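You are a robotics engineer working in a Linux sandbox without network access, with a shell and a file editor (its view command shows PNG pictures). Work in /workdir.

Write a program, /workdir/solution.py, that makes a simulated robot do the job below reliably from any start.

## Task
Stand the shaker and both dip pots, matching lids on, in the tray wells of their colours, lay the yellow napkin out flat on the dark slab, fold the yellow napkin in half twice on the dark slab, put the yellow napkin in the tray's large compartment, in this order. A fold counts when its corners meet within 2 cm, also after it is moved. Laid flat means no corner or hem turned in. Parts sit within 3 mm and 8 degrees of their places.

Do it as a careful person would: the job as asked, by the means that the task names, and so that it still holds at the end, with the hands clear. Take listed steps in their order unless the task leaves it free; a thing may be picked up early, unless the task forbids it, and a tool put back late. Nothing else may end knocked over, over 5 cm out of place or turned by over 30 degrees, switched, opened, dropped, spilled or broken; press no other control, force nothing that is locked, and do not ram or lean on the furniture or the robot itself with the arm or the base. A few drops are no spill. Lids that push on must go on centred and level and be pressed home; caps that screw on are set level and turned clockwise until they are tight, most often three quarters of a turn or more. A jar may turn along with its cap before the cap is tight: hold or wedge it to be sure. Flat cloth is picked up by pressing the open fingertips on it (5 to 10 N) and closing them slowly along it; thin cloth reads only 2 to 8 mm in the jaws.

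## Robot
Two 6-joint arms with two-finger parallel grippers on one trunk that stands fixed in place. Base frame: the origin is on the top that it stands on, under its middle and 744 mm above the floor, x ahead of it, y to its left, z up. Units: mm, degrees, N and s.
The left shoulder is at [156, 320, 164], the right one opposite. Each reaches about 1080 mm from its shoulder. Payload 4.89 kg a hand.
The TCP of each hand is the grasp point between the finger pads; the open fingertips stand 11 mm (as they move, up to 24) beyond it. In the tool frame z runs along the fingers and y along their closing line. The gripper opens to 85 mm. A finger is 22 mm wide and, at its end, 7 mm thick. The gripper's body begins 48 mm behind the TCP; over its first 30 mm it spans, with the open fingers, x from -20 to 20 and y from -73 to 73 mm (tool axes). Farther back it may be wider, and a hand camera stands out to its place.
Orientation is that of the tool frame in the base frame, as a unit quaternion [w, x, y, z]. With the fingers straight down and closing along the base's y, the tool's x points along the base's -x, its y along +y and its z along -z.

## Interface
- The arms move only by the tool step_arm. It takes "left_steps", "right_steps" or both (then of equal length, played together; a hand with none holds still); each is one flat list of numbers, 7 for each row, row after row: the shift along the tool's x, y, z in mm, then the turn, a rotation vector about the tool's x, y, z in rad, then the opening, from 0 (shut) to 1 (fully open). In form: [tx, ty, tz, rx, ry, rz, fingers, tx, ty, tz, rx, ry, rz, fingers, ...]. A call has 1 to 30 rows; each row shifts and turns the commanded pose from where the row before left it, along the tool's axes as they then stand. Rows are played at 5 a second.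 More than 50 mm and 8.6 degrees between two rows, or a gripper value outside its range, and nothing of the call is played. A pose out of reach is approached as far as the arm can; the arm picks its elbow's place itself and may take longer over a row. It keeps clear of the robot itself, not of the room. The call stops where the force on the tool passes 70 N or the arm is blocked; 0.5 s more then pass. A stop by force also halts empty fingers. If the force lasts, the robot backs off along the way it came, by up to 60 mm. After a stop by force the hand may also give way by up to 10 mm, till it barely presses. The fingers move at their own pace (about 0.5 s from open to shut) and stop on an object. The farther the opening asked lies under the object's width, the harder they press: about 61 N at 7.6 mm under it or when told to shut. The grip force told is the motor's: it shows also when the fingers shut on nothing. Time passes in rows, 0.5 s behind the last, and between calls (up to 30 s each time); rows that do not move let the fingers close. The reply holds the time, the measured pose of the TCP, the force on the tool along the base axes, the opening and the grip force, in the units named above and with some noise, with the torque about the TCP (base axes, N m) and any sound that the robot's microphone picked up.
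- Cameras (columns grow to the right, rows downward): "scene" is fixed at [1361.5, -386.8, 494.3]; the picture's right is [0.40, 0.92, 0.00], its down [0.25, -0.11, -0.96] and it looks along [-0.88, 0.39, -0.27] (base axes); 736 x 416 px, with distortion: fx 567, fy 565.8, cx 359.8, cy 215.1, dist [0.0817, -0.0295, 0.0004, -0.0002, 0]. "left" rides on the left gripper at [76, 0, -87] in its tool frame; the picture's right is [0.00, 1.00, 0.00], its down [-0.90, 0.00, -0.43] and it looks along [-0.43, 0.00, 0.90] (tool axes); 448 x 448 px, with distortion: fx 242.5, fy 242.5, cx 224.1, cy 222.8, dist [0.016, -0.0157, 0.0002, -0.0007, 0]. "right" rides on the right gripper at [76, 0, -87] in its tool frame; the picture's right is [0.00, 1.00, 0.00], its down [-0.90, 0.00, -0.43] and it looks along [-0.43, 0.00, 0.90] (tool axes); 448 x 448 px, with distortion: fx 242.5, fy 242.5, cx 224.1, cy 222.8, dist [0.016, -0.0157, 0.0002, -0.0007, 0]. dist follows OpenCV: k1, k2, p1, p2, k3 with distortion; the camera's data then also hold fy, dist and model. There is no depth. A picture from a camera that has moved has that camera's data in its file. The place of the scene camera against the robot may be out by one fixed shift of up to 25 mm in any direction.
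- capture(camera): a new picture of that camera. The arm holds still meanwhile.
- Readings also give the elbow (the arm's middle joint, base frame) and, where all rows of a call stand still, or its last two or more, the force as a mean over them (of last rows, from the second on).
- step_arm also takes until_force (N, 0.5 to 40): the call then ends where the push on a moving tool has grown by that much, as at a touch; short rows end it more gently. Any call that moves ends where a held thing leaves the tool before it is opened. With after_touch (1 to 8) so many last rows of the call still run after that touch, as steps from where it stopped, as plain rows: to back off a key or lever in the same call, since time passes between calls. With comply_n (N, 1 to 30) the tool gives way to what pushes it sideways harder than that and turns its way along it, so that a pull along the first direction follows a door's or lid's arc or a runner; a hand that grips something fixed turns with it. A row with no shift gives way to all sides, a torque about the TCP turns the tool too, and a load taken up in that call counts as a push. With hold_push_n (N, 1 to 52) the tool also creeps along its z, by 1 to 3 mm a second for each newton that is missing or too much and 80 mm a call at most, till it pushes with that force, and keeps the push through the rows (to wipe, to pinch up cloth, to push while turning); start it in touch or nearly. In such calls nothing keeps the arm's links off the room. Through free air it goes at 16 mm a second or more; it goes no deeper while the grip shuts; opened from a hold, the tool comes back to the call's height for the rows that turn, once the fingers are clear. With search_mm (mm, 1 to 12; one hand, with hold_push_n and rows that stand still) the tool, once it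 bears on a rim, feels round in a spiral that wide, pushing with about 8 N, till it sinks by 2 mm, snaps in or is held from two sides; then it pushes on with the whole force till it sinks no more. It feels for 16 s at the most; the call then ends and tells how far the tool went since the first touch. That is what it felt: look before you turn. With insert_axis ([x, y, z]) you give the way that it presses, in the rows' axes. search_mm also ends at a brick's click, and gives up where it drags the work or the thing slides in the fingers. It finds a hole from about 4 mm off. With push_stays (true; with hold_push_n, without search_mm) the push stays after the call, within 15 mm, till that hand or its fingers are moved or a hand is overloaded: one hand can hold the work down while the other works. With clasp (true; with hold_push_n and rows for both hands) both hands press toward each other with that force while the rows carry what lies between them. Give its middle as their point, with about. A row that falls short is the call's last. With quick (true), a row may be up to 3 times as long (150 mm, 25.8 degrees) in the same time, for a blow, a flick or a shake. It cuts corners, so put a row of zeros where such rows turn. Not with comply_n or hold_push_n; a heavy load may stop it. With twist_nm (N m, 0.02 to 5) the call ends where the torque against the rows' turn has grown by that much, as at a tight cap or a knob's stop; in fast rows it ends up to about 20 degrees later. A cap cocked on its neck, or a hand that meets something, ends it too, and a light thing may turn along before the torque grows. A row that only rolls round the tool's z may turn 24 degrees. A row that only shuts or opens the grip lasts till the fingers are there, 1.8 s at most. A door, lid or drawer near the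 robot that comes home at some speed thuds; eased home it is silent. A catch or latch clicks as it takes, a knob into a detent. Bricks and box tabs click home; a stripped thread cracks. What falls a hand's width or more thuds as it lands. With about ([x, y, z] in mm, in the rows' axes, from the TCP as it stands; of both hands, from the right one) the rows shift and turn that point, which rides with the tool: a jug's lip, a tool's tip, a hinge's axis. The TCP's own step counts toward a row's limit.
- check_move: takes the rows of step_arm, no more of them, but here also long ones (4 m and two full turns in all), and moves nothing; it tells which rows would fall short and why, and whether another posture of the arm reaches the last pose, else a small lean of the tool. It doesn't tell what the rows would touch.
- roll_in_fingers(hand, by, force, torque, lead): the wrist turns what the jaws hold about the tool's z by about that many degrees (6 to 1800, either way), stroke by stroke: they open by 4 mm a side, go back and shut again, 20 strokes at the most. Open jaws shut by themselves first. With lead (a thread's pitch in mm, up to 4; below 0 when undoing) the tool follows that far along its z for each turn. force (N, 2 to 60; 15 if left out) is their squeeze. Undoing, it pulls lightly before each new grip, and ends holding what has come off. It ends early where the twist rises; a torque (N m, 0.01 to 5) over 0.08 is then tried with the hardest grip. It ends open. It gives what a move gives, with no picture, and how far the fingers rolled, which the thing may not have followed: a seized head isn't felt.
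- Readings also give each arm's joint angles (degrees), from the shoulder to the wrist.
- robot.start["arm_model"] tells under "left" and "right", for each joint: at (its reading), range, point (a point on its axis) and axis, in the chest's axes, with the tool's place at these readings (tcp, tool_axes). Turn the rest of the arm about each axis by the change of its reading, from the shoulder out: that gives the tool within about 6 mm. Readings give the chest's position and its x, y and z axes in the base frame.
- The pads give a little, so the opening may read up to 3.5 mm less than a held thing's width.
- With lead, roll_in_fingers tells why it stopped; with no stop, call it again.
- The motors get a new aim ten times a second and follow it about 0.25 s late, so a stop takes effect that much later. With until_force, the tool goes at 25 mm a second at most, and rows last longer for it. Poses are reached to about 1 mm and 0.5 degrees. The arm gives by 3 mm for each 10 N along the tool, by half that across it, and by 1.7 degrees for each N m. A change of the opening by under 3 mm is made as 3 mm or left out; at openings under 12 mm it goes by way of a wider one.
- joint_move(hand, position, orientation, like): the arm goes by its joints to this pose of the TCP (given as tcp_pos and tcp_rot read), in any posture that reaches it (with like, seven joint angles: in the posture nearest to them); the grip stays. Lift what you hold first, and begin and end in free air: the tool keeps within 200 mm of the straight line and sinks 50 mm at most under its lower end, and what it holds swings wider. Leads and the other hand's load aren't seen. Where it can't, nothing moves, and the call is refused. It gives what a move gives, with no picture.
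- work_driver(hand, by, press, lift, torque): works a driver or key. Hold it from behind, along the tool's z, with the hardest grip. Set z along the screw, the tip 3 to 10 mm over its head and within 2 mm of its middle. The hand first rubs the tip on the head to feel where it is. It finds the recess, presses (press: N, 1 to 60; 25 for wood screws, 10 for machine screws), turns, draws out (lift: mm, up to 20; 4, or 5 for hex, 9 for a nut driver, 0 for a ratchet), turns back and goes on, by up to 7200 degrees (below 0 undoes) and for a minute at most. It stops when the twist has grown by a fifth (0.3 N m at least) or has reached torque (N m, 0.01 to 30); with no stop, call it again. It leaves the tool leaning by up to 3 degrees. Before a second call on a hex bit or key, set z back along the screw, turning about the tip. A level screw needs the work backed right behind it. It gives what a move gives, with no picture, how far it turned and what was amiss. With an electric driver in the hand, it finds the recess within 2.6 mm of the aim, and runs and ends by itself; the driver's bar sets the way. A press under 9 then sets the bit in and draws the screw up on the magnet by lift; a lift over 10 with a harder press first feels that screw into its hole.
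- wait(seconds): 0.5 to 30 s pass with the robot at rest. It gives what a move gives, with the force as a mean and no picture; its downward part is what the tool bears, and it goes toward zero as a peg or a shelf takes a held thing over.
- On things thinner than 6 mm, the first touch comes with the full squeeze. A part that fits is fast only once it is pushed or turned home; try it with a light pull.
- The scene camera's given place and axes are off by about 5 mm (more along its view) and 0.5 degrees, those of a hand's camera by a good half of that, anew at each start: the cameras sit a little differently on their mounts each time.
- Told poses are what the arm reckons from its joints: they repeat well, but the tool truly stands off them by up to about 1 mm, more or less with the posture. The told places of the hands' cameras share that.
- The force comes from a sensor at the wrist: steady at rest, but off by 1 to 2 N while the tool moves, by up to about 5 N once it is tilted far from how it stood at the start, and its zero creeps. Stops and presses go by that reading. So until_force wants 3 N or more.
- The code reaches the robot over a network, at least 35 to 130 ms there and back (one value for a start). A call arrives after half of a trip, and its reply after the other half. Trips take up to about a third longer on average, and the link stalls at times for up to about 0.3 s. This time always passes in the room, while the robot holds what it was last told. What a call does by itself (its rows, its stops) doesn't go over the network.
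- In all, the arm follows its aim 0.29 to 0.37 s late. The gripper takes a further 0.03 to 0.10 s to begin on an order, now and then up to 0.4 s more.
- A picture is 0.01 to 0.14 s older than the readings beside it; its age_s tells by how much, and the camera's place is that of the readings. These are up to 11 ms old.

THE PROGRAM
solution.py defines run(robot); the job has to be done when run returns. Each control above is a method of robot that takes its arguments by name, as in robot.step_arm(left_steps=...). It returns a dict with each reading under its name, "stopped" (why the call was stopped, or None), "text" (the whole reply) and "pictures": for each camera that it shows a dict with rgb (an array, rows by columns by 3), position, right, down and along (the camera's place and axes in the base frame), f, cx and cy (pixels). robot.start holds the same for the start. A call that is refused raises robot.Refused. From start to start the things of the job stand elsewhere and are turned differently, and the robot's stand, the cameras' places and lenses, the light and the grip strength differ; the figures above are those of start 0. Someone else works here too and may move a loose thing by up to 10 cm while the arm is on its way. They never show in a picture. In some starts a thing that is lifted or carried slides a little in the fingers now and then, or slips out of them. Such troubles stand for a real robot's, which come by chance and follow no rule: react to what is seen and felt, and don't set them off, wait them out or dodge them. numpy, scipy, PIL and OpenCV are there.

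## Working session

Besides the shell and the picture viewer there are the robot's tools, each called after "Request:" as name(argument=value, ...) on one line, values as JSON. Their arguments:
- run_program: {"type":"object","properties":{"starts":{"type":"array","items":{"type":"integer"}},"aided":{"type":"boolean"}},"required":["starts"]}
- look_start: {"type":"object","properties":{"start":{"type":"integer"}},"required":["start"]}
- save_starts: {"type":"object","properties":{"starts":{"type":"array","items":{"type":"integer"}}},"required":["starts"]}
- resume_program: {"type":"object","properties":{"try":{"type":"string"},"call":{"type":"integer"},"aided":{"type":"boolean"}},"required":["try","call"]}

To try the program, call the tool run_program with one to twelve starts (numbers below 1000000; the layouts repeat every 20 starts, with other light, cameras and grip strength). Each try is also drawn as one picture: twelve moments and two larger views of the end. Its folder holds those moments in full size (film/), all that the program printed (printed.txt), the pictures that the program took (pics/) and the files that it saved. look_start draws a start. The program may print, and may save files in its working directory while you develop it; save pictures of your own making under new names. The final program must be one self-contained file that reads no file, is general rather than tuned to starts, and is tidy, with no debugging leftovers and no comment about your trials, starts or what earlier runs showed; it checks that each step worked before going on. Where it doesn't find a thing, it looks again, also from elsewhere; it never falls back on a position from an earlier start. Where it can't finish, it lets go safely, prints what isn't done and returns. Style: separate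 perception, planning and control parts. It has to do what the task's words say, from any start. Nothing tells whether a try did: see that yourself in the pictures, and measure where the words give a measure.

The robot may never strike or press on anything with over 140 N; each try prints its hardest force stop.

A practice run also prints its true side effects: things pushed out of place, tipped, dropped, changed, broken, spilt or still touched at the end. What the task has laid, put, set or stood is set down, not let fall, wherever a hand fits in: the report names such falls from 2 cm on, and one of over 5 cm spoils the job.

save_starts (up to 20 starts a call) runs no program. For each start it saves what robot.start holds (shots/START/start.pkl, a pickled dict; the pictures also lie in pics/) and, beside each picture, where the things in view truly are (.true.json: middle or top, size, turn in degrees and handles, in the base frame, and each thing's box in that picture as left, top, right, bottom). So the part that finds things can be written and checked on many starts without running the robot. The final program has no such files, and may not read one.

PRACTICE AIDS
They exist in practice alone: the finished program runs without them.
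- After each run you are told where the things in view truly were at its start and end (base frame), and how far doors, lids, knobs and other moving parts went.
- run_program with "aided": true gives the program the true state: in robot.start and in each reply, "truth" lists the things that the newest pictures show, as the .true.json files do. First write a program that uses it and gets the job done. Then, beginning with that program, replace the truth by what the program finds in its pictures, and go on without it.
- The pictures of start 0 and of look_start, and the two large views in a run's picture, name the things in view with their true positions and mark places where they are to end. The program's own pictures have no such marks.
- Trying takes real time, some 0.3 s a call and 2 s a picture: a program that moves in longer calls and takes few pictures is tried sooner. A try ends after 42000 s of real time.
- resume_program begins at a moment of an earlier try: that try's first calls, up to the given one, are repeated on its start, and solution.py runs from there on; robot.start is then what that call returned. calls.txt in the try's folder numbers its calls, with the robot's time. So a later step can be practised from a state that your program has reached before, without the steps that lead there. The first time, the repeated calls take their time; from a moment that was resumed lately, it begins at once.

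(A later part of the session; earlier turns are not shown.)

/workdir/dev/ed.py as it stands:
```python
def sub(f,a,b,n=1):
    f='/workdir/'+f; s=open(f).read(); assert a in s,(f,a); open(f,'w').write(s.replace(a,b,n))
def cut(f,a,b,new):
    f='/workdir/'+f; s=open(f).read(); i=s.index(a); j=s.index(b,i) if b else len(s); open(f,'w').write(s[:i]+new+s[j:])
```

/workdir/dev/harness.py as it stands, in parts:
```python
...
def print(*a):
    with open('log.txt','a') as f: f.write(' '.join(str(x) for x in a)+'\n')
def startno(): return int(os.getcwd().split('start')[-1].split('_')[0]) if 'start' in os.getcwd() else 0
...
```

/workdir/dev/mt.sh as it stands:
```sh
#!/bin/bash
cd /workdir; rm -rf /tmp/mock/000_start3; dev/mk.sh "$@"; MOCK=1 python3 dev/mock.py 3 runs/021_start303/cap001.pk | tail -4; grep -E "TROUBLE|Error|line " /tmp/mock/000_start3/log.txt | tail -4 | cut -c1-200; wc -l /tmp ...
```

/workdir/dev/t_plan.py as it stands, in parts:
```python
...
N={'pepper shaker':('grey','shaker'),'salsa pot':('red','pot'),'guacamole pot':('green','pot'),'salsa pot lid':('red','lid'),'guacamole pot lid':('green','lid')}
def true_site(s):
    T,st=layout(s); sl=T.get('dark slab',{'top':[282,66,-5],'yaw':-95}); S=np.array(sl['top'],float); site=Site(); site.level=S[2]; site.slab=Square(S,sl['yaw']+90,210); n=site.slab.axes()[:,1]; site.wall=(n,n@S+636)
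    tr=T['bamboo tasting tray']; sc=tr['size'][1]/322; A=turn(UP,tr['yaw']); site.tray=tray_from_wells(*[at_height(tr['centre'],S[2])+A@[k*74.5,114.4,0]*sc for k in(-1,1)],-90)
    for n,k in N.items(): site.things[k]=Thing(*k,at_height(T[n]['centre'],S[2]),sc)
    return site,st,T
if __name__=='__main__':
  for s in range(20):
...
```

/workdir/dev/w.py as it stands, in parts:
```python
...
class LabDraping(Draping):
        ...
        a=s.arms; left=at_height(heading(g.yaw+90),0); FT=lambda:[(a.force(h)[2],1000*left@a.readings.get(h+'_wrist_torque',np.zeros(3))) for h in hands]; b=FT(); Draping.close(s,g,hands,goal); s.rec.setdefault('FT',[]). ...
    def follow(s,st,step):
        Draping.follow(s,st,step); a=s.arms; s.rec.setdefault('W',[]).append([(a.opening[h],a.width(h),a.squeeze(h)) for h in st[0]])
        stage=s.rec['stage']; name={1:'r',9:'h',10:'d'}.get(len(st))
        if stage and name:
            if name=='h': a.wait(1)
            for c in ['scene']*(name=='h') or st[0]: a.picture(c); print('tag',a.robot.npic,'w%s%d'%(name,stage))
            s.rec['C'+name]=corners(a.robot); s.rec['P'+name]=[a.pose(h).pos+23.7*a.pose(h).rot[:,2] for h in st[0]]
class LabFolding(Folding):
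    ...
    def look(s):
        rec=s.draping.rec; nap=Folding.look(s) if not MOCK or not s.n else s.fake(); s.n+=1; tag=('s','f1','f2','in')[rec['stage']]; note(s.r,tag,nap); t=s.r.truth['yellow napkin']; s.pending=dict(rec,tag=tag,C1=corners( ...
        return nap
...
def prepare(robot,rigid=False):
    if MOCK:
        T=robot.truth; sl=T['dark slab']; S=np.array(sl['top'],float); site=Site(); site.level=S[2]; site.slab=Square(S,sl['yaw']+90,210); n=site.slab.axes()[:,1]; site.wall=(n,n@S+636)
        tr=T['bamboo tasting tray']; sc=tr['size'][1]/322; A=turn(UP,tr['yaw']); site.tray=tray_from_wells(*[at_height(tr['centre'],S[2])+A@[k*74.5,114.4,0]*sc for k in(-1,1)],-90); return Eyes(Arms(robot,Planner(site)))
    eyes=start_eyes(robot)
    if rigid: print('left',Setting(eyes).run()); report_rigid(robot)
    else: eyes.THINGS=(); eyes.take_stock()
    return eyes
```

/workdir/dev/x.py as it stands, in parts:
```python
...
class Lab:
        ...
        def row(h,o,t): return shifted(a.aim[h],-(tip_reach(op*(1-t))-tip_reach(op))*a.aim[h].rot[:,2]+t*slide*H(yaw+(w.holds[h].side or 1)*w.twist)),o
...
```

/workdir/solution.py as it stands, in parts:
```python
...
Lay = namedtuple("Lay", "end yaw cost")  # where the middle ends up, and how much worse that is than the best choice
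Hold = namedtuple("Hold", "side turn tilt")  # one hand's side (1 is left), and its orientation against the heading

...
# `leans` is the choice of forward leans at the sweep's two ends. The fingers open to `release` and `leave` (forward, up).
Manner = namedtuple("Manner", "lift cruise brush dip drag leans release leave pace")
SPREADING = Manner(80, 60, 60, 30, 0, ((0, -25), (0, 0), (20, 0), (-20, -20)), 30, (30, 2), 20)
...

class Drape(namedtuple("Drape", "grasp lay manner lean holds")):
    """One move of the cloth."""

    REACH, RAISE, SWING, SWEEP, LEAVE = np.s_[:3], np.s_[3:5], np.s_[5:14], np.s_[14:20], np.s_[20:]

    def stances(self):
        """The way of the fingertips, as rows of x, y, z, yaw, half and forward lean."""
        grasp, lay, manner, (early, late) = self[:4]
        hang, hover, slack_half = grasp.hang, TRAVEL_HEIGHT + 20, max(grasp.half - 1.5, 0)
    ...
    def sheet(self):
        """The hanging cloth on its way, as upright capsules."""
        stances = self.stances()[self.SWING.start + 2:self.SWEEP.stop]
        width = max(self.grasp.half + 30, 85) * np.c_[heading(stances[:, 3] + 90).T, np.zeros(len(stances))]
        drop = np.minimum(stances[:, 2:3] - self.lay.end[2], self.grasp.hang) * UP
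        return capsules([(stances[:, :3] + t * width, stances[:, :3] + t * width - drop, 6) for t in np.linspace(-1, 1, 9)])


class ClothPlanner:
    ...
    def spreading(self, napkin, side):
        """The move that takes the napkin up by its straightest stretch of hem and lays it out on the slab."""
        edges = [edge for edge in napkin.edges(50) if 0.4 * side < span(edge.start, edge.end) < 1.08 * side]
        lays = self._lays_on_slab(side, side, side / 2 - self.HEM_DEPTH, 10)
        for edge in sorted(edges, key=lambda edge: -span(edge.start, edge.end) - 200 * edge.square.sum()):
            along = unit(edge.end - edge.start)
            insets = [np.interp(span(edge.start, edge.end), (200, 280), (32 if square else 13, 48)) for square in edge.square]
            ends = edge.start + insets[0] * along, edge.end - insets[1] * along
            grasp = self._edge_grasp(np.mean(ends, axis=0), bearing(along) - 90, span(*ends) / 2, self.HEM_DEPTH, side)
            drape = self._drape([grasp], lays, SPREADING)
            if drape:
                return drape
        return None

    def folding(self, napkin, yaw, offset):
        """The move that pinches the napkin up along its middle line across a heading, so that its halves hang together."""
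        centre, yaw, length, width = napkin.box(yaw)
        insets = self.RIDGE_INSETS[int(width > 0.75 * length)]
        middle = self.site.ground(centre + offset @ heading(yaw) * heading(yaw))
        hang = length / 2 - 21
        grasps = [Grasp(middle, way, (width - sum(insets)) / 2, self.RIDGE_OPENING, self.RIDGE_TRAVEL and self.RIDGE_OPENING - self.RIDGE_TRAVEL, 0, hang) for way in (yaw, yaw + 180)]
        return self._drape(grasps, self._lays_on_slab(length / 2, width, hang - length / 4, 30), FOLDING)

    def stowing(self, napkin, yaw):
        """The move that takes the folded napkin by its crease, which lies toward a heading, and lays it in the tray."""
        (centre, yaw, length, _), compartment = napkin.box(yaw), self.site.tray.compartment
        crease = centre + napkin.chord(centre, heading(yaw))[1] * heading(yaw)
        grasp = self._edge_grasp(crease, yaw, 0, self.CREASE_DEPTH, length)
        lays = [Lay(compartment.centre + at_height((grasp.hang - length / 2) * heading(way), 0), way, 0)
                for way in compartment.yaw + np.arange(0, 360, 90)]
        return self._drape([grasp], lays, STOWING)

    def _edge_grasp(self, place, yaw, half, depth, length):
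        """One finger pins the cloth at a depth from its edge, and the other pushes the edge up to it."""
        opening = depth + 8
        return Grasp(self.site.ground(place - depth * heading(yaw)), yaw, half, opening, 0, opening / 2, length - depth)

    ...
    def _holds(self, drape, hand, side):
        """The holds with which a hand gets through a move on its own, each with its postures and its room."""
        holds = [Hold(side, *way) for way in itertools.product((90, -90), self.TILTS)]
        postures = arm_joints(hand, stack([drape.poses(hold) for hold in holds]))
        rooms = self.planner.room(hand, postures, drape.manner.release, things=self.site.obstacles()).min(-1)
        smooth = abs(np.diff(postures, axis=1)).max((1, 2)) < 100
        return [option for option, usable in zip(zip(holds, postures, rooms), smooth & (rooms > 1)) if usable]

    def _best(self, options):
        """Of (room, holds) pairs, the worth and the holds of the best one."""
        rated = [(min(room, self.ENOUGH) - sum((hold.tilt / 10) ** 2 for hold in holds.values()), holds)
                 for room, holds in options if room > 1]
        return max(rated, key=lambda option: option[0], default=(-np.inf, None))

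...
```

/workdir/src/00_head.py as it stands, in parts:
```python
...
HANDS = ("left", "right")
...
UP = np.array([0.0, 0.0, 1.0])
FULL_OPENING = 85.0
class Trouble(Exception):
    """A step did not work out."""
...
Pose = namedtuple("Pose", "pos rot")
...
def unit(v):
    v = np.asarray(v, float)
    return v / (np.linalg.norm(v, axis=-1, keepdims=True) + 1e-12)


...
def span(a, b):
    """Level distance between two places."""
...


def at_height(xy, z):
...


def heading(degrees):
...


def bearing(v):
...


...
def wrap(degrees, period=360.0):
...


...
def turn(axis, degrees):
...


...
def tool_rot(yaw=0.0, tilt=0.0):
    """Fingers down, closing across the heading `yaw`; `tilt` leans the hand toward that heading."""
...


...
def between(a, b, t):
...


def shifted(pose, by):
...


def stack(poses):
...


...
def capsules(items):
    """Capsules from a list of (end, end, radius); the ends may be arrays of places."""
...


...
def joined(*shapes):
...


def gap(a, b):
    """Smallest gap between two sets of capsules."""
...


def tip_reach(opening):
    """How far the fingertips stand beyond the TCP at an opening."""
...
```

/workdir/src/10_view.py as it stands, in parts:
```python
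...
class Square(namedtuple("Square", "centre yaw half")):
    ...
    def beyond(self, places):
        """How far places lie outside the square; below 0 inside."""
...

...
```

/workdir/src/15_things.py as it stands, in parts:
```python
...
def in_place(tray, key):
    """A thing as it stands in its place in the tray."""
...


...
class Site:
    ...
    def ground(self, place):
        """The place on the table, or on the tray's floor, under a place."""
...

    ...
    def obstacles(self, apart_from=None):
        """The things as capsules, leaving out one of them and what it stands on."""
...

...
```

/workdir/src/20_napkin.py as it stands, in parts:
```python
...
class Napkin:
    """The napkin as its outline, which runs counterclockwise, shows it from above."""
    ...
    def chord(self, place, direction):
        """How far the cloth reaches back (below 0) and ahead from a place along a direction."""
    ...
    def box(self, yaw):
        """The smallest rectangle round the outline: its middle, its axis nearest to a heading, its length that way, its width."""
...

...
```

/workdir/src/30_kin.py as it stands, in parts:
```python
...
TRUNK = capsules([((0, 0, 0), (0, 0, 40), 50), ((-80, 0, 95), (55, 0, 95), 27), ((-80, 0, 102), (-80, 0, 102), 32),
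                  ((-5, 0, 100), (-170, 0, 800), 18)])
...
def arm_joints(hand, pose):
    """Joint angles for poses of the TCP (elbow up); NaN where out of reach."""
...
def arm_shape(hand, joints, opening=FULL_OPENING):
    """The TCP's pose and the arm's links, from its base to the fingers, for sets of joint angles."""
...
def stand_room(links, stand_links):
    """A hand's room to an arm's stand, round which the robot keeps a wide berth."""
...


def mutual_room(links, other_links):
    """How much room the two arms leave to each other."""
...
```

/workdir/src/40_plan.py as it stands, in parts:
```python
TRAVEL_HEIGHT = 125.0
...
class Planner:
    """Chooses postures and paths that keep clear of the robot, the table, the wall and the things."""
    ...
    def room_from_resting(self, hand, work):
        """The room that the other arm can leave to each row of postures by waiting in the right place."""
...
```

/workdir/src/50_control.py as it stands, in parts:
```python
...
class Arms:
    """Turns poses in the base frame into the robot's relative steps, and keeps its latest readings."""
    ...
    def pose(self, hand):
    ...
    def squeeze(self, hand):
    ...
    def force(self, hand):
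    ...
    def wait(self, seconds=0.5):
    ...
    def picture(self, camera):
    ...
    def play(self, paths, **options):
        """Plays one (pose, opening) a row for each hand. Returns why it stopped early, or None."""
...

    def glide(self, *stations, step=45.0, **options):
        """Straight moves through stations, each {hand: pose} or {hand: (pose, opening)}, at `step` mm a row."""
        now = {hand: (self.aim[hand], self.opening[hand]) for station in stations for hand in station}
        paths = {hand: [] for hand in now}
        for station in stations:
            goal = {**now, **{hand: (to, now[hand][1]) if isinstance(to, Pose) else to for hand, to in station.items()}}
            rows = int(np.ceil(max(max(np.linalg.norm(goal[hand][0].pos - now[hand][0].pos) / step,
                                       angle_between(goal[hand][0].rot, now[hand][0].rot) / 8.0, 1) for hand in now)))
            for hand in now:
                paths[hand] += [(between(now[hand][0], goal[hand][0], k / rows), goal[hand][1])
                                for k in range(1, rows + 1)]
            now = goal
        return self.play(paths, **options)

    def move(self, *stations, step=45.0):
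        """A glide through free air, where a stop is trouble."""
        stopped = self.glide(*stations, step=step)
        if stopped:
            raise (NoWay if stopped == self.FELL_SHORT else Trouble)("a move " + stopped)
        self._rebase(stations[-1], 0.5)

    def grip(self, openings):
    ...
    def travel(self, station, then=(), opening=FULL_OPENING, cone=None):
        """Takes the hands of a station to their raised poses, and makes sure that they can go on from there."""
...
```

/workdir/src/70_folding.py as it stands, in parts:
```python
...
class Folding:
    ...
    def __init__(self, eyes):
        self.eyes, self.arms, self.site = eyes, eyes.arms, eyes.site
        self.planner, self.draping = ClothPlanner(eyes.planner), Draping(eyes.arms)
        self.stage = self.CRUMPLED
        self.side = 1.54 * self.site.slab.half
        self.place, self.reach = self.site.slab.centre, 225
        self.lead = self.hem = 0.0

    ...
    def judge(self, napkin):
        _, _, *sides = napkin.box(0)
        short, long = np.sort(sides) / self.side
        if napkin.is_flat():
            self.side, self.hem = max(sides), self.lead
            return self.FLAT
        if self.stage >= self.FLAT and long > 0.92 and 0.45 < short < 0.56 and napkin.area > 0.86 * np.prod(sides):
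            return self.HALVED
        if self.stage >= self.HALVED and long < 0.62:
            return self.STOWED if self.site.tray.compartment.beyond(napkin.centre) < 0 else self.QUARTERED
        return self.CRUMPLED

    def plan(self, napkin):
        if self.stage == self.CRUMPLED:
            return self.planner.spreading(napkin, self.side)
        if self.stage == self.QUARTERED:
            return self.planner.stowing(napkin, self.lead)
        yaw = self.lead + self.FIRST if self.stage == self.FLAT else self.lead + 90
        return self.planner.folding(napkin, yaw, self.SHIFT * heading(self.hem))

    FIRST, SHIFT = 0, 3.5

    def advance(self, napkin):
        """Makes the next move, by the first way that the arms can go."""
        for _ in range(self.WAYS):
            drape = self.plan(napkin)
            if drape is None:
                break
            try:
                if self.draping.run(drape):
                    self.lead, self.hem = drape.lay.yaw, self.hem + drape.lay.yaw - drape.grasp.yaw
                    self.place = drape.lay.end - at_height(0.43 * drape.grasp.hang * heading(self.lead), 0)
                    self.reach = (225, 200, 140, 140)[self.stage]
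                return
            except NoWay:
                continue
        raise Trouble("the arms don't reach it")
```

```bash
cd /workdir; cat > src/45_drape.py <<'E'


# ======================================================================================
# Planning: cloth
# ======================================================================================

# Two hands stand `half` to either side of the middle; 0 means one hand. The fingers close along the forward
# heading, `yaw`. The middle is where they meet; open, they stand `ahead` of it. `hang` is the length of cloth
# that hangs under them once it is lifted.
Grasp = namedtuple("Grasp", "middle yaw half opening ahead hang")
Lay = namedtuple("Lay", "end yaw centre cost")  # where the grasp's middle and the cloth's end up; 0 is the best cost
Hold = namedtuple("Hold", "side turn tilt")  # one hand's side (1 is left), and its orientation against the heading

# The cloth is lifted by `lift` before it travels, and arrives with its end `cruise` above the table. That end brushes
# the table for the length `brush` while the hands sink by `dip`, and is drawn on by `drag` while the rest is laid.
# `leans` is the choice of forward leans at the sweep's two ends. The fingers open to `release` and `leave` (forward, up).
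Manner = namedtuple("Manner", "lift cruise brush dip drag leans release leave pace")
SPREADING = Manner(80, 60, 60, 30, 0, ((0, -25), (0, 0), (20, 0), (-20, -20)), 30, (30, 2), 20)
FOLDING = Manner(180, 40, 110, 24, 25, ((0, 35), (0, 20), (0, 0)), 22, (22, 26), 12)
STOWING = Manner(230, 100, 75, 24, 15, ((0, 35), (0, 20), (20, 20), (0, 0)), 32, (22, 26), 12)
TURNING = Manner(0.95, 1.3, 0, 0, 0, ((-40, 40), (-40, 25), (-30, 40), (-30, 25), (-40, 10), (-30, 10)), 30, (36, 8), 12)


class Move(namedtuple("Move", "grasp lay manner lean holds")):
    """One move of the cloth. Its stances are rows of x, y, z, yaw, half, forward lean and opening (0 while holding)."""

    LEAVE = np.s_[-3:]

    def over_grasp(self, ahead, up, opening=0.0, lean=0.0, spread=0.0):
        middle, yaw, half = self.grasp[:3]
        return [*middle + at_height(ahead * heading(yaw), up), yaw, half and half + spread, lean, opening]

    def over_end(self, ahead, up, lean, opening=0.0):
        yaw = self.grasp.yaw + wrap(self.lay.yaw - self.grasp.yaw)
        return [*self.lay.end + at_height(ahead * heading(yaw), up), yaw, max(self.grasp.half - 1.5, 0), lean, opening]

    def leaving(self):
        (ahead, up), late, release = self.manner.leave, self.lean[1], self.manner.release
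        return [self.over_end(0, 8, late), self.over_end(0, 8, late, release),
                self.over_end(ahead, 8 + up, late, release), self.over_end(30, TRAVEL_HEIGHT + 20, 0, release)]

    def poses(self, hold):
        """A hand's poses at all stances. Heights are those of the lowest corner of a fingertip."""
        stances = self.stances()
        rots = Rotation.from_euler("ZY", stances[:, [3, 5]], degrees=True).as_matrix() @ tool_rot(hold.turn, hold.tilt)
        aside = hold.side * stances[:, 4] - 8 * np.sign(hold.turn * hold.tilt)
        raised = 11 * abs(rots[:, 2, 0]) + (7 + stances[:, 6] / 2) * abs(rots[:, 2, 1])
        tips = stances[:, :3] + np.c_[(aside * heading(stances[:, 3] + 90)).T, raised]
        return Pose(tips - tip_reach(stances[:, 6:]) * rots[..., 2], rots)

    def stations(self, phase):
        """The stations of a phase for `Arms.glide`."""
        ways = [[Pose(*pose) for pose in zip(*self.poses(hold))][phase] for hold in self.holds.values()]
        return [{hand: (pose, opening) if opening else pose for hand, pose in zip(self.holds, poses)}
                for opening, *poses in zip(self.stances()[phase, 6], *ways)]


class Drape(Move):
    """The cloth is pinched up, lifted till it hangs, and laid down again in a forward sweep."""

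    REACH, RAISE, SWING, SWEEP = np.s_[:3, 3:5, 5:14, 14:-3]

    def stances(self):
        grasp, _, manner, (early, late) = self[:4]
        hang = grasp.hang
        run = hang - manner.dip + manner.drag + manner.brush
        lifted = self.over_grasp(-min(manner.lift, hang) / 2 * (grasp.ahead > 0), manner.lift, spread=-1.5)
        return np.array([
            self.over_grasp(grasp.ahead, TRAVEL_HEIGHT + 20, grasp.opening, spread=15),
            self.over_grasp(grasp.ahead, 45, grasp.opening), self.over_grasp(grasp.ahead, 5, grasp.opening),
            self.over_grasp(0, 5, spread=-1.5), self.over_grasp(0, 25, spread=-1.5),
            *np.linspace(lifted, self.over_end(-run - 10, hang + manner.cruise, early), 9),
            self.over_end(-run - 10, hang + 20, early), self.over_end(-run, hang + 2, early),
            *np.linspace(self.over_end(manner.brush - run, hang - manner.dip, early), self.over_end(-25, 23, late), 3),
            *self.leaving()])

    def sheet(self):
        """The hanging cloth on its way, as upright capsules."""
        stances = self.stances()[self.SWING.start + 2:self.SWEEP.stop]
        width = max(self.grasp.half + 30, 85) * np.c_[heading(stances[:, 3] + 90).T, np.zeros(len(stances))]
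        drop = np.minimum(stances[:, 2:3] - self.lay.end[2], self.grasp.hang) * UP
        return capsules([(stances[:, :3] + t * width, stances[:, :3] + t * width - drop, 6) for t in np.linspace(-1, 1, 9)])


class Turnover(Move):
    """The end that sticks out over the table's edge is taken by its faces, and turned over like a page."""

    REACH, SCOOP, ARC = np.s_[:4, 4:6, 6:-3]

    def stances(self):
        grasp, _, manner, (early, late) = self[:4]

        def lower_tip(ahead, up, opening=grasp.opening):
            return self.over_grasp(ahead + opening / 2 * heading(early)[0], up, opening, early)

        angles = np.linspace(0, 180, 13)[1:-1]
        back, up = heading(angles) / np.linalg.norm(heading(angles), manner.cruise, axis=0)
        start, end = np.array([self.over_grasp(0, 8), self.over_end(0, 8, 0)])
        arc = (start + end + back[:, None] * (start - end)) / 2
        arc[:, 2] += manner.lift * grasp.hang * up
        arc[:, 5] = np.interp(angles, (0, 60, 120, 180), (early, 0, 0, late))
        return np.array([self.over_grasp(-20, TRAVEL_HEIGHT + 20, grasp.opening, spread=15),
                         lower_tip(-45, 30), lower_tip(-42, -22), lower_tip(-8, -22),
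                         lower_tip(-6, 0, 32), lower_tip(-2, 3, 9), *arc, *self.leaving()])


class ClothPlanner:
    """Chooses where the napkin is gripped and laid, and with which hands in which postures."""

    TILTS = (0, 15, -15, 30, -30)
    ENOUGH = 16.0
    HEM_DEPTH, CREASE_DEPTH, RIDGE_OPENING, RIDGE_INSET, OVERHANG = 36.5, 22.0, 38.0, 14.0, 23.0
    END_INSETS, CREASE_SHIFT = (16, 24), 0

    def __init__(self, planner):
        self.planner, self.site = planner, planner.site

    def spreading(self, napkin, side):
        """The move that takes the napkin up by its straightest stretch of hem and lays it out on the slab."""
        edges = [edge for edge in napkin.edges(50) if 0.4 * side < span(edge.start, edge.end) < 1.08 * side]
        lays = self._lays_on_slab(side, side / 2 - self.HEM_DEPTH)
        for edge in sorted(edges, key=lambda edge: -span(edge.start, edge.end) - 200 * edge.square.sum()):
            along = unit(edge.end - edge.start)
            insets = [np.interp(span(edge.start, edge.end), (200, 280), (32 if square else 13, 48)) for square in edge.square]
            ends = edge.start + insets[0] * along, edge.end - insets[1] * along
            grasp = self._edge_grasp(np.mean(ends, axis=0), bearing(along) - 90, span(*ends) / 2, self.HEM_DEPTH, side)
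            drape = self._choose(Drape, [grasp], lays, SPREADING)
            if drape:
                return drape
        return None

    def halving(self, napkin, yaw, offset):
        """The move that pinches the napkin up along its middle line across a heading, so that its halves hang together.

        It is laid square to the table's front edge, with one end sticking out.
        """
        (centre, yaw, length, width), slab = napkin.box(yaw), self.site.slab
        middle, hang = self.site.ground(centre + offset @ heading(yaw) * heading(yaw)), length / 2 - 21
        grasps = [Grasp(middle, way, width / 2 - self.RIDGE_INSET, self.RIDGE_OPENING, 0, hang) for way in (yaw, yaw + 180)]
        lays = []
        for left, way in itertools.product((0, -45, 45, -90), (slab.yaw + 90, slab.yaw - 90)):
            centre = slab.centre + slab.axes() @ [self.site.brink + self.OVERHANG - width / 2, left, 0]
            if self._turnover(centre, slab.yaw + 180, width, length / 2, way):
                lays.append(Lay(centre + at_height((hang - length / 4) * heading(way), 0), way, centre, 0.04 * abs(left)))
        return self._choose(Drape, grasps, lays, FOLDING)

    def quartering(self, napkin, crease):
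        """The move that turns the halved napkin's outer end over onto the other; its crease lies toward a heading."""
        return self._turnover(*napkin.box(self.site.slab.yaw + 180), crease)

    def stowing(self, napkin, yaw):
        """The move that takes the folded napkin by its crease, which lies toward a heading, and lays it in the tray."""
        (centre, yaw, length, _), compartment = napkin.box(yaw), self.site.tray.compartment
        centre = centre + self.CREASE_SHIFT * heading(yaw + 90)
        crease = centre + napkin.chord(centre, heading(yaw))[1] * heading(yaw)
        grasp = self._edge_grasp(crease, yaw, 0, self.CREASE_DEPTH, length)
        lays = [Lay(compartment.centre + turn(UP, way) @ [grasp.hang - length / 2, self.CREASE_SHIFT, 0], way, compartment.centre, 0)
                for way in compartment.yaw + np.arange(0, 360, 90)]
        return self._choose(Drape, [grasp], lays, STOWING)

    def _turnover(self, centre, yaw, length, width, crease):
        slab, (open_inset, crease_inset) = self.site.slab, self.END_INSETS
        hinge = self.site.ground(centre[:2] + (open_inset - crease_inset) / 2 * heading(crease))
        hang = (self.site.brink - (hinge - slab.centre) @ slab.axes()[:, 0]) / -heading(yaw - slab.yaw)[0]
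        ahead = at_height(heading(yaw), 0)
        grasp = Grasp(hinge - hang * ahead, slab.yaw + 180, (width - open_inset - crease_inset) / 2, 75, 0, hang)
        lay = Lay(hinge + hang * ahead, 2 * yaw - grasp.yaw, hinge + length / 4 * ahead, 0)
        return self._choose(Turnover, [grasp], [lay], TURNING)

    def _edge_grasp(self, place, yaw, half, depth, length):
        """One finger pins the cloth at a depth from its edge, and the other pushes the edge up to it."""
        opening = depth + 8
        return Grasp(self.site.ground(place - depth * heading(yaw)), yaw, half, opening, opening / 2, length - depth)

    def _lays_on_slab(self, side, lead):
        """Lays that leave a square cloth on the slab, its middle `lead` behind the hands."""
        slab, lays = self.site.slab, []
        corners = side / 2 * np.array(list(itertools.product((-1, 1), (-1, 1), [0])))
        for yaw, ahead, left in itertools.product(slab.yaw + np.arange(0, 360, 10), (12, 36), (0, 36, -36)):
            centre, axes = slab.centre + slab.axes() @ [ahead, left, 0], turn(UP, yaw)
            if slab.beyond(centre + corners @ axes.T).max() < -6:
                cost = 0.12 * np.hypot(ahead - 12, left) + 0.1 * abs(wrap(yaw - slab.yaw, 90))
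                lays.append(Lay(centre + lead * axes[:, 0], yaw, centre, cost))
        return lays

    def _choose(self, kind, grasps, lays, manner):
        """The best move of a kind that takes one of the grasps to one of the lays; None if there is none."""
        options = [(lay.cost + 0.04 * abs(wrap(lay.yaw - grasp.yaw)) + 6 * rank, kind(grasp, lay, manner, lean, None))
                   for grasp, lay, (rank, lean) in itertools.product(grasps, lays, enumerate(manner.leans))]
        things = self.site.obstacles()
        best, most = None, -np.inf
        for cost, move in sorted(options, key=lambda option: option[0]):
            if most > self.ENOUGH - cost - 8:
                break
            if kind is Turnover or gap(move.sheet(), TRUNK if things is None else joined(TRUNK, things)).min() > 0:
                for hands in (HANDS, HANDS[::-1]):
                    worth, holds = self._pair(move, *hands) if move.grasp.half else self._single(move, hands[0])
                    if worth - cost > most:
                        best, most = move._replace(holds=holds), worth - cost
        return best

    def _holds(self, move, hand, side):
        """The holds with which a hand gets through a move on its own, each with its postures and its room."""
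        holds = [Hold(side, *way) for way in itertools.product((90, -90), self.TILTS)]
        postures = arm_joints(hand, stack([move.poses(hold) for hold in holds]))
        rooms = self.planner.room(hand, postures, move.stances()[:, 6], things=self.site.obstacles()).min(-1)
        smooth = abs(np.diff(postures, axis=1)).max((1, 2)) < 100
        return [option for option, usable in zip(zip(holds, postures, rooms), smooth & (rooms > 1)) if usable]

    def _best(self, options):
        """Of (room, holds) pairs, the worth and the holds of the best one."""
        rated = [(min(room, self.ENOUGH) - sum((hold.tilt / 10) ** 2 for hold in holds.values()), holds)
                 for room, holds in options if room > 1]
        return max(rated, key=lambda option: option[0], default=(-np.inf, None))

    def _single(self, move, hand):
        return self._best((min(room, self.planner.room_from_resting(hand, postures)), {hand: hold})
                          for hold, postures, room in self._holds(move, hand, 0))

    def _pair(self, move, *hands):
        sides = [[(hold, arm_shape(hand, postures, move.stances()[:, 6])[1], room)
                  for hold, postures, room in self._holds(move, hand, side)] for hand, side in zip(hands, (1, -1))]
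        pairs = (zip(*pair) for pair in itertools.product(*sides))
        return self._best((min(*rooms, mutual_room(*links).min(), stand_room(*links[::-1]).min()), dict(zip(hands, holds)))
                          for holds, links, rooms in pairs)
E
cat > dev/t_drape.py <<'E'
from t_plan import *
def fin(site):
    site.brink=233.
    for k in N.values(): site.things[k]=in_place(site.tray,k)
def f(d):
    if not d: return '-'
    return '%d%s%s'%(round(wrap(d.lay.yaw-site.slab.yaw)),'+'*int(d.lay.cost>0.1),''.join('' if not h.tilt else k[0]+str(abs(h.tilt)//15) for k,h in d.holds.items()))+('' if d.lean==d.manner.leans[0] else '^%d'%d.manner.leans.index(d.lean))
H=lambda y:at_height(heading(y),0)
def rect(c,yaw,d,w):
    C=[c[:2]+turn(UP,yaw)[:2,:2]@[a*d/2,b*w/2] for a,b in((1,-1),(1,1),(-1,1),(-1,-1),(1,-1))]
    return Napkin(np.vstack([np.linspace(p,q,int(span(p,q)),endpoint=False) for p,q in zip(C,C[1:])]))
if __name__=='__main__':
  for s in eval(sys.argv[1]):
    site,st,T=true_site(s); fin(site); P=ClothPlanner(Planner(site)); sl=site.slab; t0=time.time(); c=sl.centre+12*sl.axes()[:,0]; o=[]
    o+=[f(P._turnover(sl.centre+sl.axes()@[96,v,0],sl.yaw+180,320,160,sl.yaw+90)).replace('180','ok') for v in(-90,-45,0,45)]
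    o+=['|']+[f(P.halving(rect(c,sl.yaw,320,320),sl.yaw+q,np.zeros(2))) for q in(0,90)]+['|']
    o+=[f(P.stowing(rect(c,sl.yaw,165,165),sl.yaw))]
    print(s,*o,'%.0fs'%(time.time()-t0))
E
(python3 dev/t_drape.py 'range(0,20,2)' & python3 dev/t_drape.py 'range(1,20,2)'; wait) 2>&1 | sort -n
```

```text
0 - - - - | - - | -27l1 4s
1 - -okr2 -okr2^1 -okr2l1^1 | -90r1 90r1 | -78l1^2 8s
2 -okl2^4 -okr2^1 -okr2^4 -okr2l1^1 | 90l1 90 | -79l1^2 8s
3 -okl2 -okr2^4 -okr2 -okr2l1^1 | -90r1 90 | -97 7s
4 -okl2^1 -okr2 -okr2 -okr2l1^1 | 90l1 90 | -22l1 8s
5 -okl2^1 -okl2^1 -okl2^4 - | 90l1 90l1 | -5 4s
6 -okr2l1^1 -okr2^1 -okr2^1 -okr2l1^1 | -90 90 | -84 5s
7 -okr1l2^1 -okr1l2^1 -okl2 -okl2 | -90r1 90 | -95^2 6s
8 -okr2 -okr2 -okr2l1^1 -okr2l1^1 | -90r1 90r1 | -104 6s
9 -okl2 -okl2^1 -okr2^1 -okr2^1 | 90l1 90 | -96l1 5s
10 -okl2^1 -okl2^1 -okr2 -okr2^1 | 90l1 90l2r1 | -101l1 5s
11 -okl2^4 -okr2 -okr2^1 -okr2l1^1 | 90l1 90r1 | -1^2 8s
12 -okr2 -okr2^1 -okr2l1^1 -okr2l1^4 | 90r1 90r1 | 34l2 7s
13 -okl2 -okl2^1 -okr2 -okr2 | -90 90r1 | -98 4s
14 -okl2^1 -okl2^1 -okr2l1^1 -okr2 | -90 90 | -29l1^2 4s
15 -okr1l2^1 -okl2 -okl2 -okr2^1 | 90l1 90l1 | - 6s
16 - -okr1l2^4 -okr1l2^1 - | -90r1^2 90l1 | 94r2 10s
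17 -okr2 -okr2 -okr2l1^1 -okr2l1^1 | -90r1 90r1 | -70^2 6s
18 -okl2 -okr1l2^1 -okr2^1 -okr2 | -90 90l1 | -83l1 4s
19 -okl2 -okl2 -okl2^4 -okr2 | 90l1 90r1 | 103l1^1 5s
```

```bash
cd /workdir; cat > src/52_draping.py <<'E'


class Draping:
    """Plays the moves of the cloth."""

    PRESSES = (6.0, 8.0, 10.0)
    GENTLE_OPENING, LEAST_WIDTH, LEAST_SQUEEZE = 2.0, 1.0, 4.0

    def __init__(self, arms):
        self.arms = arms

    def run(self, move):
        """Plays a whole move. Returns whether the fingers got hold of the cloth."""
        arms, reach = self.arms, move.stations(move.REACH)
        hover, *later = ({hand: Pose(*(field[index] for field in move.poses(hold))) for hand, hold in move.holds.items()}
                         for index in range(len(move.stances())))
        arms.travel(hover, later, move.manner.release)
        arms.move(*reach, step=25)
        held = self.turn_over(move) if isinstance(move, Turnover) else self.drape(move)
        if held:
            self.leave(move)
        else:
            arms.move(*reach[::-1], step=20)
        arms.grip({hand: FULL_OPENING for hand in move.holds})
        return held

    def drape(self, drape):
        """Pinches the cloth up, lets it hang and come to rest, and sweeps it onto its place."""
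        if not self.take(drape):
            return False
        sweep = drape.stations(drape.SWEEP)
        self.follow(drape.stations(drape.SWING), 30)
        self.follow(sweep[:1] * 4 + sweep, drape.manner.pace)
        return True

    def turn_over(self, turnover):
        """Closes the fingers round the end that sticks out, and takes it over its arc."""
        arms, arc = self.arms, turnover.stations(turnover.ARC)
        arms.move(*turnover.stations(turnover.SCOOP), step=4, gradual=True)
        arms.grip({hand: self.GENTLE_OPENING for hand in turnover.holds})
        self.secure(turnover.holds)
        if self.empty(turnover):
            return False
        self.follow(arc, turnover.manner.pace)
        return True

    def leave(self, move):
        """Lets go and backs off."""
        opened, aside, above = move.stations(move.LEAVE)
        self.arms.glide(opened, opened, opened)
        self.arms.move(aside, step=10)
        self.arms.move(above)

    def empty(self, move):
        return [hand for hand in move.holds if self.arms.width(hand) < self.LEAST_WIDTH]

    def take(self, drape):
        """Pinches the cloth and raises it a little; a hand that comes up empty tries again. Returns whether all hold."""
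        arms, empty = self.arms, list(drape.holds)
        ready, low, raised = drape.stations(drape.REACH)[-1], *drape.stations(drape.RAISE)
        for press in self.PRESSES:
            self.pinch(drape.grasp, empty, press)
            self.follow([raised], 12)
            empty = self.empty(drape)
            if not empty:
                return True
            arms.grip({hand: drape.grasp.opening for hand in empty})
            arms.glide({**low, **{hand: ready[hand] for hand in empty}}, step=10)
        arms.grip({hand: drape.grasp.opening for hand in drape.holds})
        return False

    def pinch(self, grasp, hands, press):
        """Presses the open fingertips on the cloth and closes them slowly along it, no harder than it takes."""
        arms = self.arms
        arms.wait()
        arms.press(hands, press, {hand: arms.force(hand)[2] for hand in hands})
        self.close(grasp, hands, self.GENTLE_OPENING)
        arms.glide({hand: shifted(arms.aim[hand], (2 + arms.GIVE * press) * UP) for hand in hands})
        self.secure(hands)

    def close(self, grasp, hands, goal):
        """Closes the fingers step by step, with their tips on one level."""
        arms, start = self.arms, self.arms.opening[hands[0]]

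        def closing(aim, opening):
            slide = at_height(grasp.ahead * (opening - start) / grasp.opening * heading(grasp.yaw), 0.7 * (opening < 9))
            return shifted(aim, slide - (tip_reach(opening) - tip_reach(start)) * aim.rot[:, 2]), opening

        openings = np.linspace(start, goal, int((start - goal) / 7) + 2)[1:]
        self.check(arms.play({hand: [closing(arms.aim[hand], opening) for opening in openings] for hand in hands}))

    def secure(self, hands):
        """Shuts those hands fully that don't feel the cloth."""
        loose = {hand: 0 for hand in hands if self.arms.squeeze(hand) < self.LEAST_SQUEEZE}
        if loose:
            self.arms.grip(loose)

    def follow(self, stations, step):
        """Goes through stations, and goes on if a hand loses the cloth, so that the other still lays it down."""
        for _ in range(3):
            if not self.check(self.arms.glide(*stations, step=step)):
                break
            distances = [sum(np.linalg.norm(pose.pos - self.arms.aim[hand].pos) for hand, pose in station.items())
                         for station in stations]
            stations = stations[np.argmin(distances):]
        self.secure(stations[-1])

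    @staticmethod
    def check(stopped):
        """Returns whether a call ended because cloth slipped out; any other stop is trouble."""
        if stopped and "left the tool" not in stopped:
            raise Trouble("a move with the napkin " + stopped)
        return bool(stopped)
E
python3 - <<'E'
import sys; sys.path.insert(0,'dev')
from ed import *
sub('src/50_control.py','''    def glide(self, *stations, step=45.0, **options):
        """Straight moves through stations, each {hand: pose} or {hand: (pose, opening)}, at `step` mm a row."""''','''    def glide(self, *stations, step=45.0, gradual=False, **options):
        """Straight moves through stations, each {hand: pose} or {hand: (pose, opening)}, at `step` mm a row.

        The fingers take a new opening at once, or `gradual`ly along the way.
        """''')
sub('src/50_control.py','''                paths[hand] += [(between(now[hand][0], goal[hand][0], k / rows), goal[hand][1])
                                for k in range(1, rows + 1)]''','''                (start, was), (end, opening) = now[hand], goal[hand]
                paths[hand] += [(between(start, end, share), opening + gradual * (1 - share) * (was - opening))
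                                for share in np.linspace(0, 1, rows + 1)[1:]]''')
sub('src/50_control.py','''    def move(self, *stations, step=45.0):
        """A glide through free air, where a stop is trouble."""
        stopped = self.glide(*stations, step=step)''','''    def move(self, *stations, **how):
        """A glide through free air, where a stop is trouble."""
        stopped = self.glide(*stations, **how)''')
sub('src/45_drape.py','(0, -45, 45, -90), (slab','range(-120, 121, 40), (slab')
cut('src/70_folding.py','    def plan(self','    def advance','''    def plan(self, napkin):
        if self.stage == self.CRUMPLED:
            return self.planner.spreading(napkin, self.side)
        if self.stage == self.FLAT:
            return self.planner.halving(napkin, self.lead + self.FIRST, self.SHIFT * heading(self.lead))
        if self.stage == self.HALVED:
            return self.planner.quartering(napkin, self.lead)
        return self.planner.stowing(napkin, self.lead + 180)

    FIRST, SHIFT = 90, 3.5

''')
sub('src/70_folding.py','''                    self.lead, self.hem = drape.lay.yaw, self.hem + drape.lay.yaw - drape.grasp.yaw
                    self.place = drape.lay.end - at_height(0.43 * drape.grasp.hang * heading(self.lead), 0)
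''','''                    self.lead, self.place = drape.lay.yaw, drape.lay.centre
''')
sub('src/70_folding.py','self.side, self.hem = max(sides), self.lead','self.side = max(sides)')
sub('src/70_folding.py','self.lead = self.hem = 0.0','self.lead = 0.0')
sub('dev/w.py',',hem=s.hem','')
sub('dev/w.py',"name={1:'r',9:'h',10:'d'}.get(len(st))","name={1:'r',9:'h',10:'d',12:'d'}.get(len(st))")
sub('dev/w.py',"    def follow(s,st,step):\n","    def follow(s,st,step):\n        if len(st)==12:\n            a=s.arms; s.rec['pinches'].append([(h[0],a.opening[h],a.width(h),a.squeeze(h)) for h in st[0]])\n            for c in st[0]: a.picture(c); print('tag',a.robot.npic,'wr2')\n            s.rec['Cr']=corners(a.robot)\n")
sub('dev/w.py',"site.wall=(n,n@S+636)","site.wall=(n,n@S+636); site.brink=233.")
E
cat > dev/e38.py <<'E'
def probe(eyes):
    a,s=eyes.arms,eyes.site; A=s.slab.axes(); rot=tool_rot(s.slab.yaw+90); P=lambda u,z:Pose(s.slab.centre+A@[u,-150,z+23.7],rot)
    a.travel({'right':P(285,160)}); a.move({'right':(P(285,-12),0)}); a.wait(); a.glide({'right':P(228,-12)},step=2,until_force=3); a.wait()
    print('BRINK',s.brink,(a.pose('right').pos-s.slab.centre)@A[:,0],a.force('right')); a.move({'right':P(270,-12)},{'right':(P(270,160),85)})
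def main(robot):
    k=startno()//20%12; eyes=prepare(robot); F=LabFolding(eyes); v=F.var=dict(first=(90,90,0)[k%3],arc=((.9,1.),(.95,1.3),(.8,1.6))[k//4],over=(20,27)[k%2],shift=(0,15)[k//2%2])
    if k%4==0: probe(eyes)
    F.FIRST=v['first']; P=F.planner; P.OVERHANG=v['over']; globals()['TURNING']=TURNING._replace(lift=v['arc'][0],cruise=v['arc'][1]); plan=F.plan
    def p(nap):
        if F.stage==2: P.CREASE_SHIFT=-v['shift']*np.sign(wrap(F.lead-F.site.slab.yaw))
        return plan(nap)
    F.plan=p
    try: print('left',F.run())
    except Stop: pass
E
dev/mt.sh dev/w.py dev/e38.py; grep -v "^  #" /tmp/mock/000_start3/log.txt | grep -v ^tag | cut -c1-150;  python3 dev/t_drape.py '[0,16]'
```

```text
mock done 3 192
5 /tmp/mock/000_start3/rec.jsonl
BRINK 233.0 283.0378945481375 [0. 0. 0.]
> s open 0.44 top 26 D [80] vis [324, 278, 329, 178] [29, 171, 5, 0] 210
> s open 0.44 top 26 D [80] vis [320, 319, 320, 319] [0, 0, 0, 0] 320
> f1 open 0.44 top 26 D [80] vis [159, 319, 160, 319] [0, 0, 0, 0] 226
> f2 open 0.44 top 26 D [80] vis [159, 159, 160, 159] [0, 0, 0, 0] 160
> in open 0.44 top 26 D [80] vis [159, 160, 160, 160] [0, 0, 0, 0] 160
left ()
real 8
0 - - - - | - - | -27l1 7s
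16 - -okr1l2^4 -okr1l2^1 - | -90r1^2 90l1 | 94r2 17s
```

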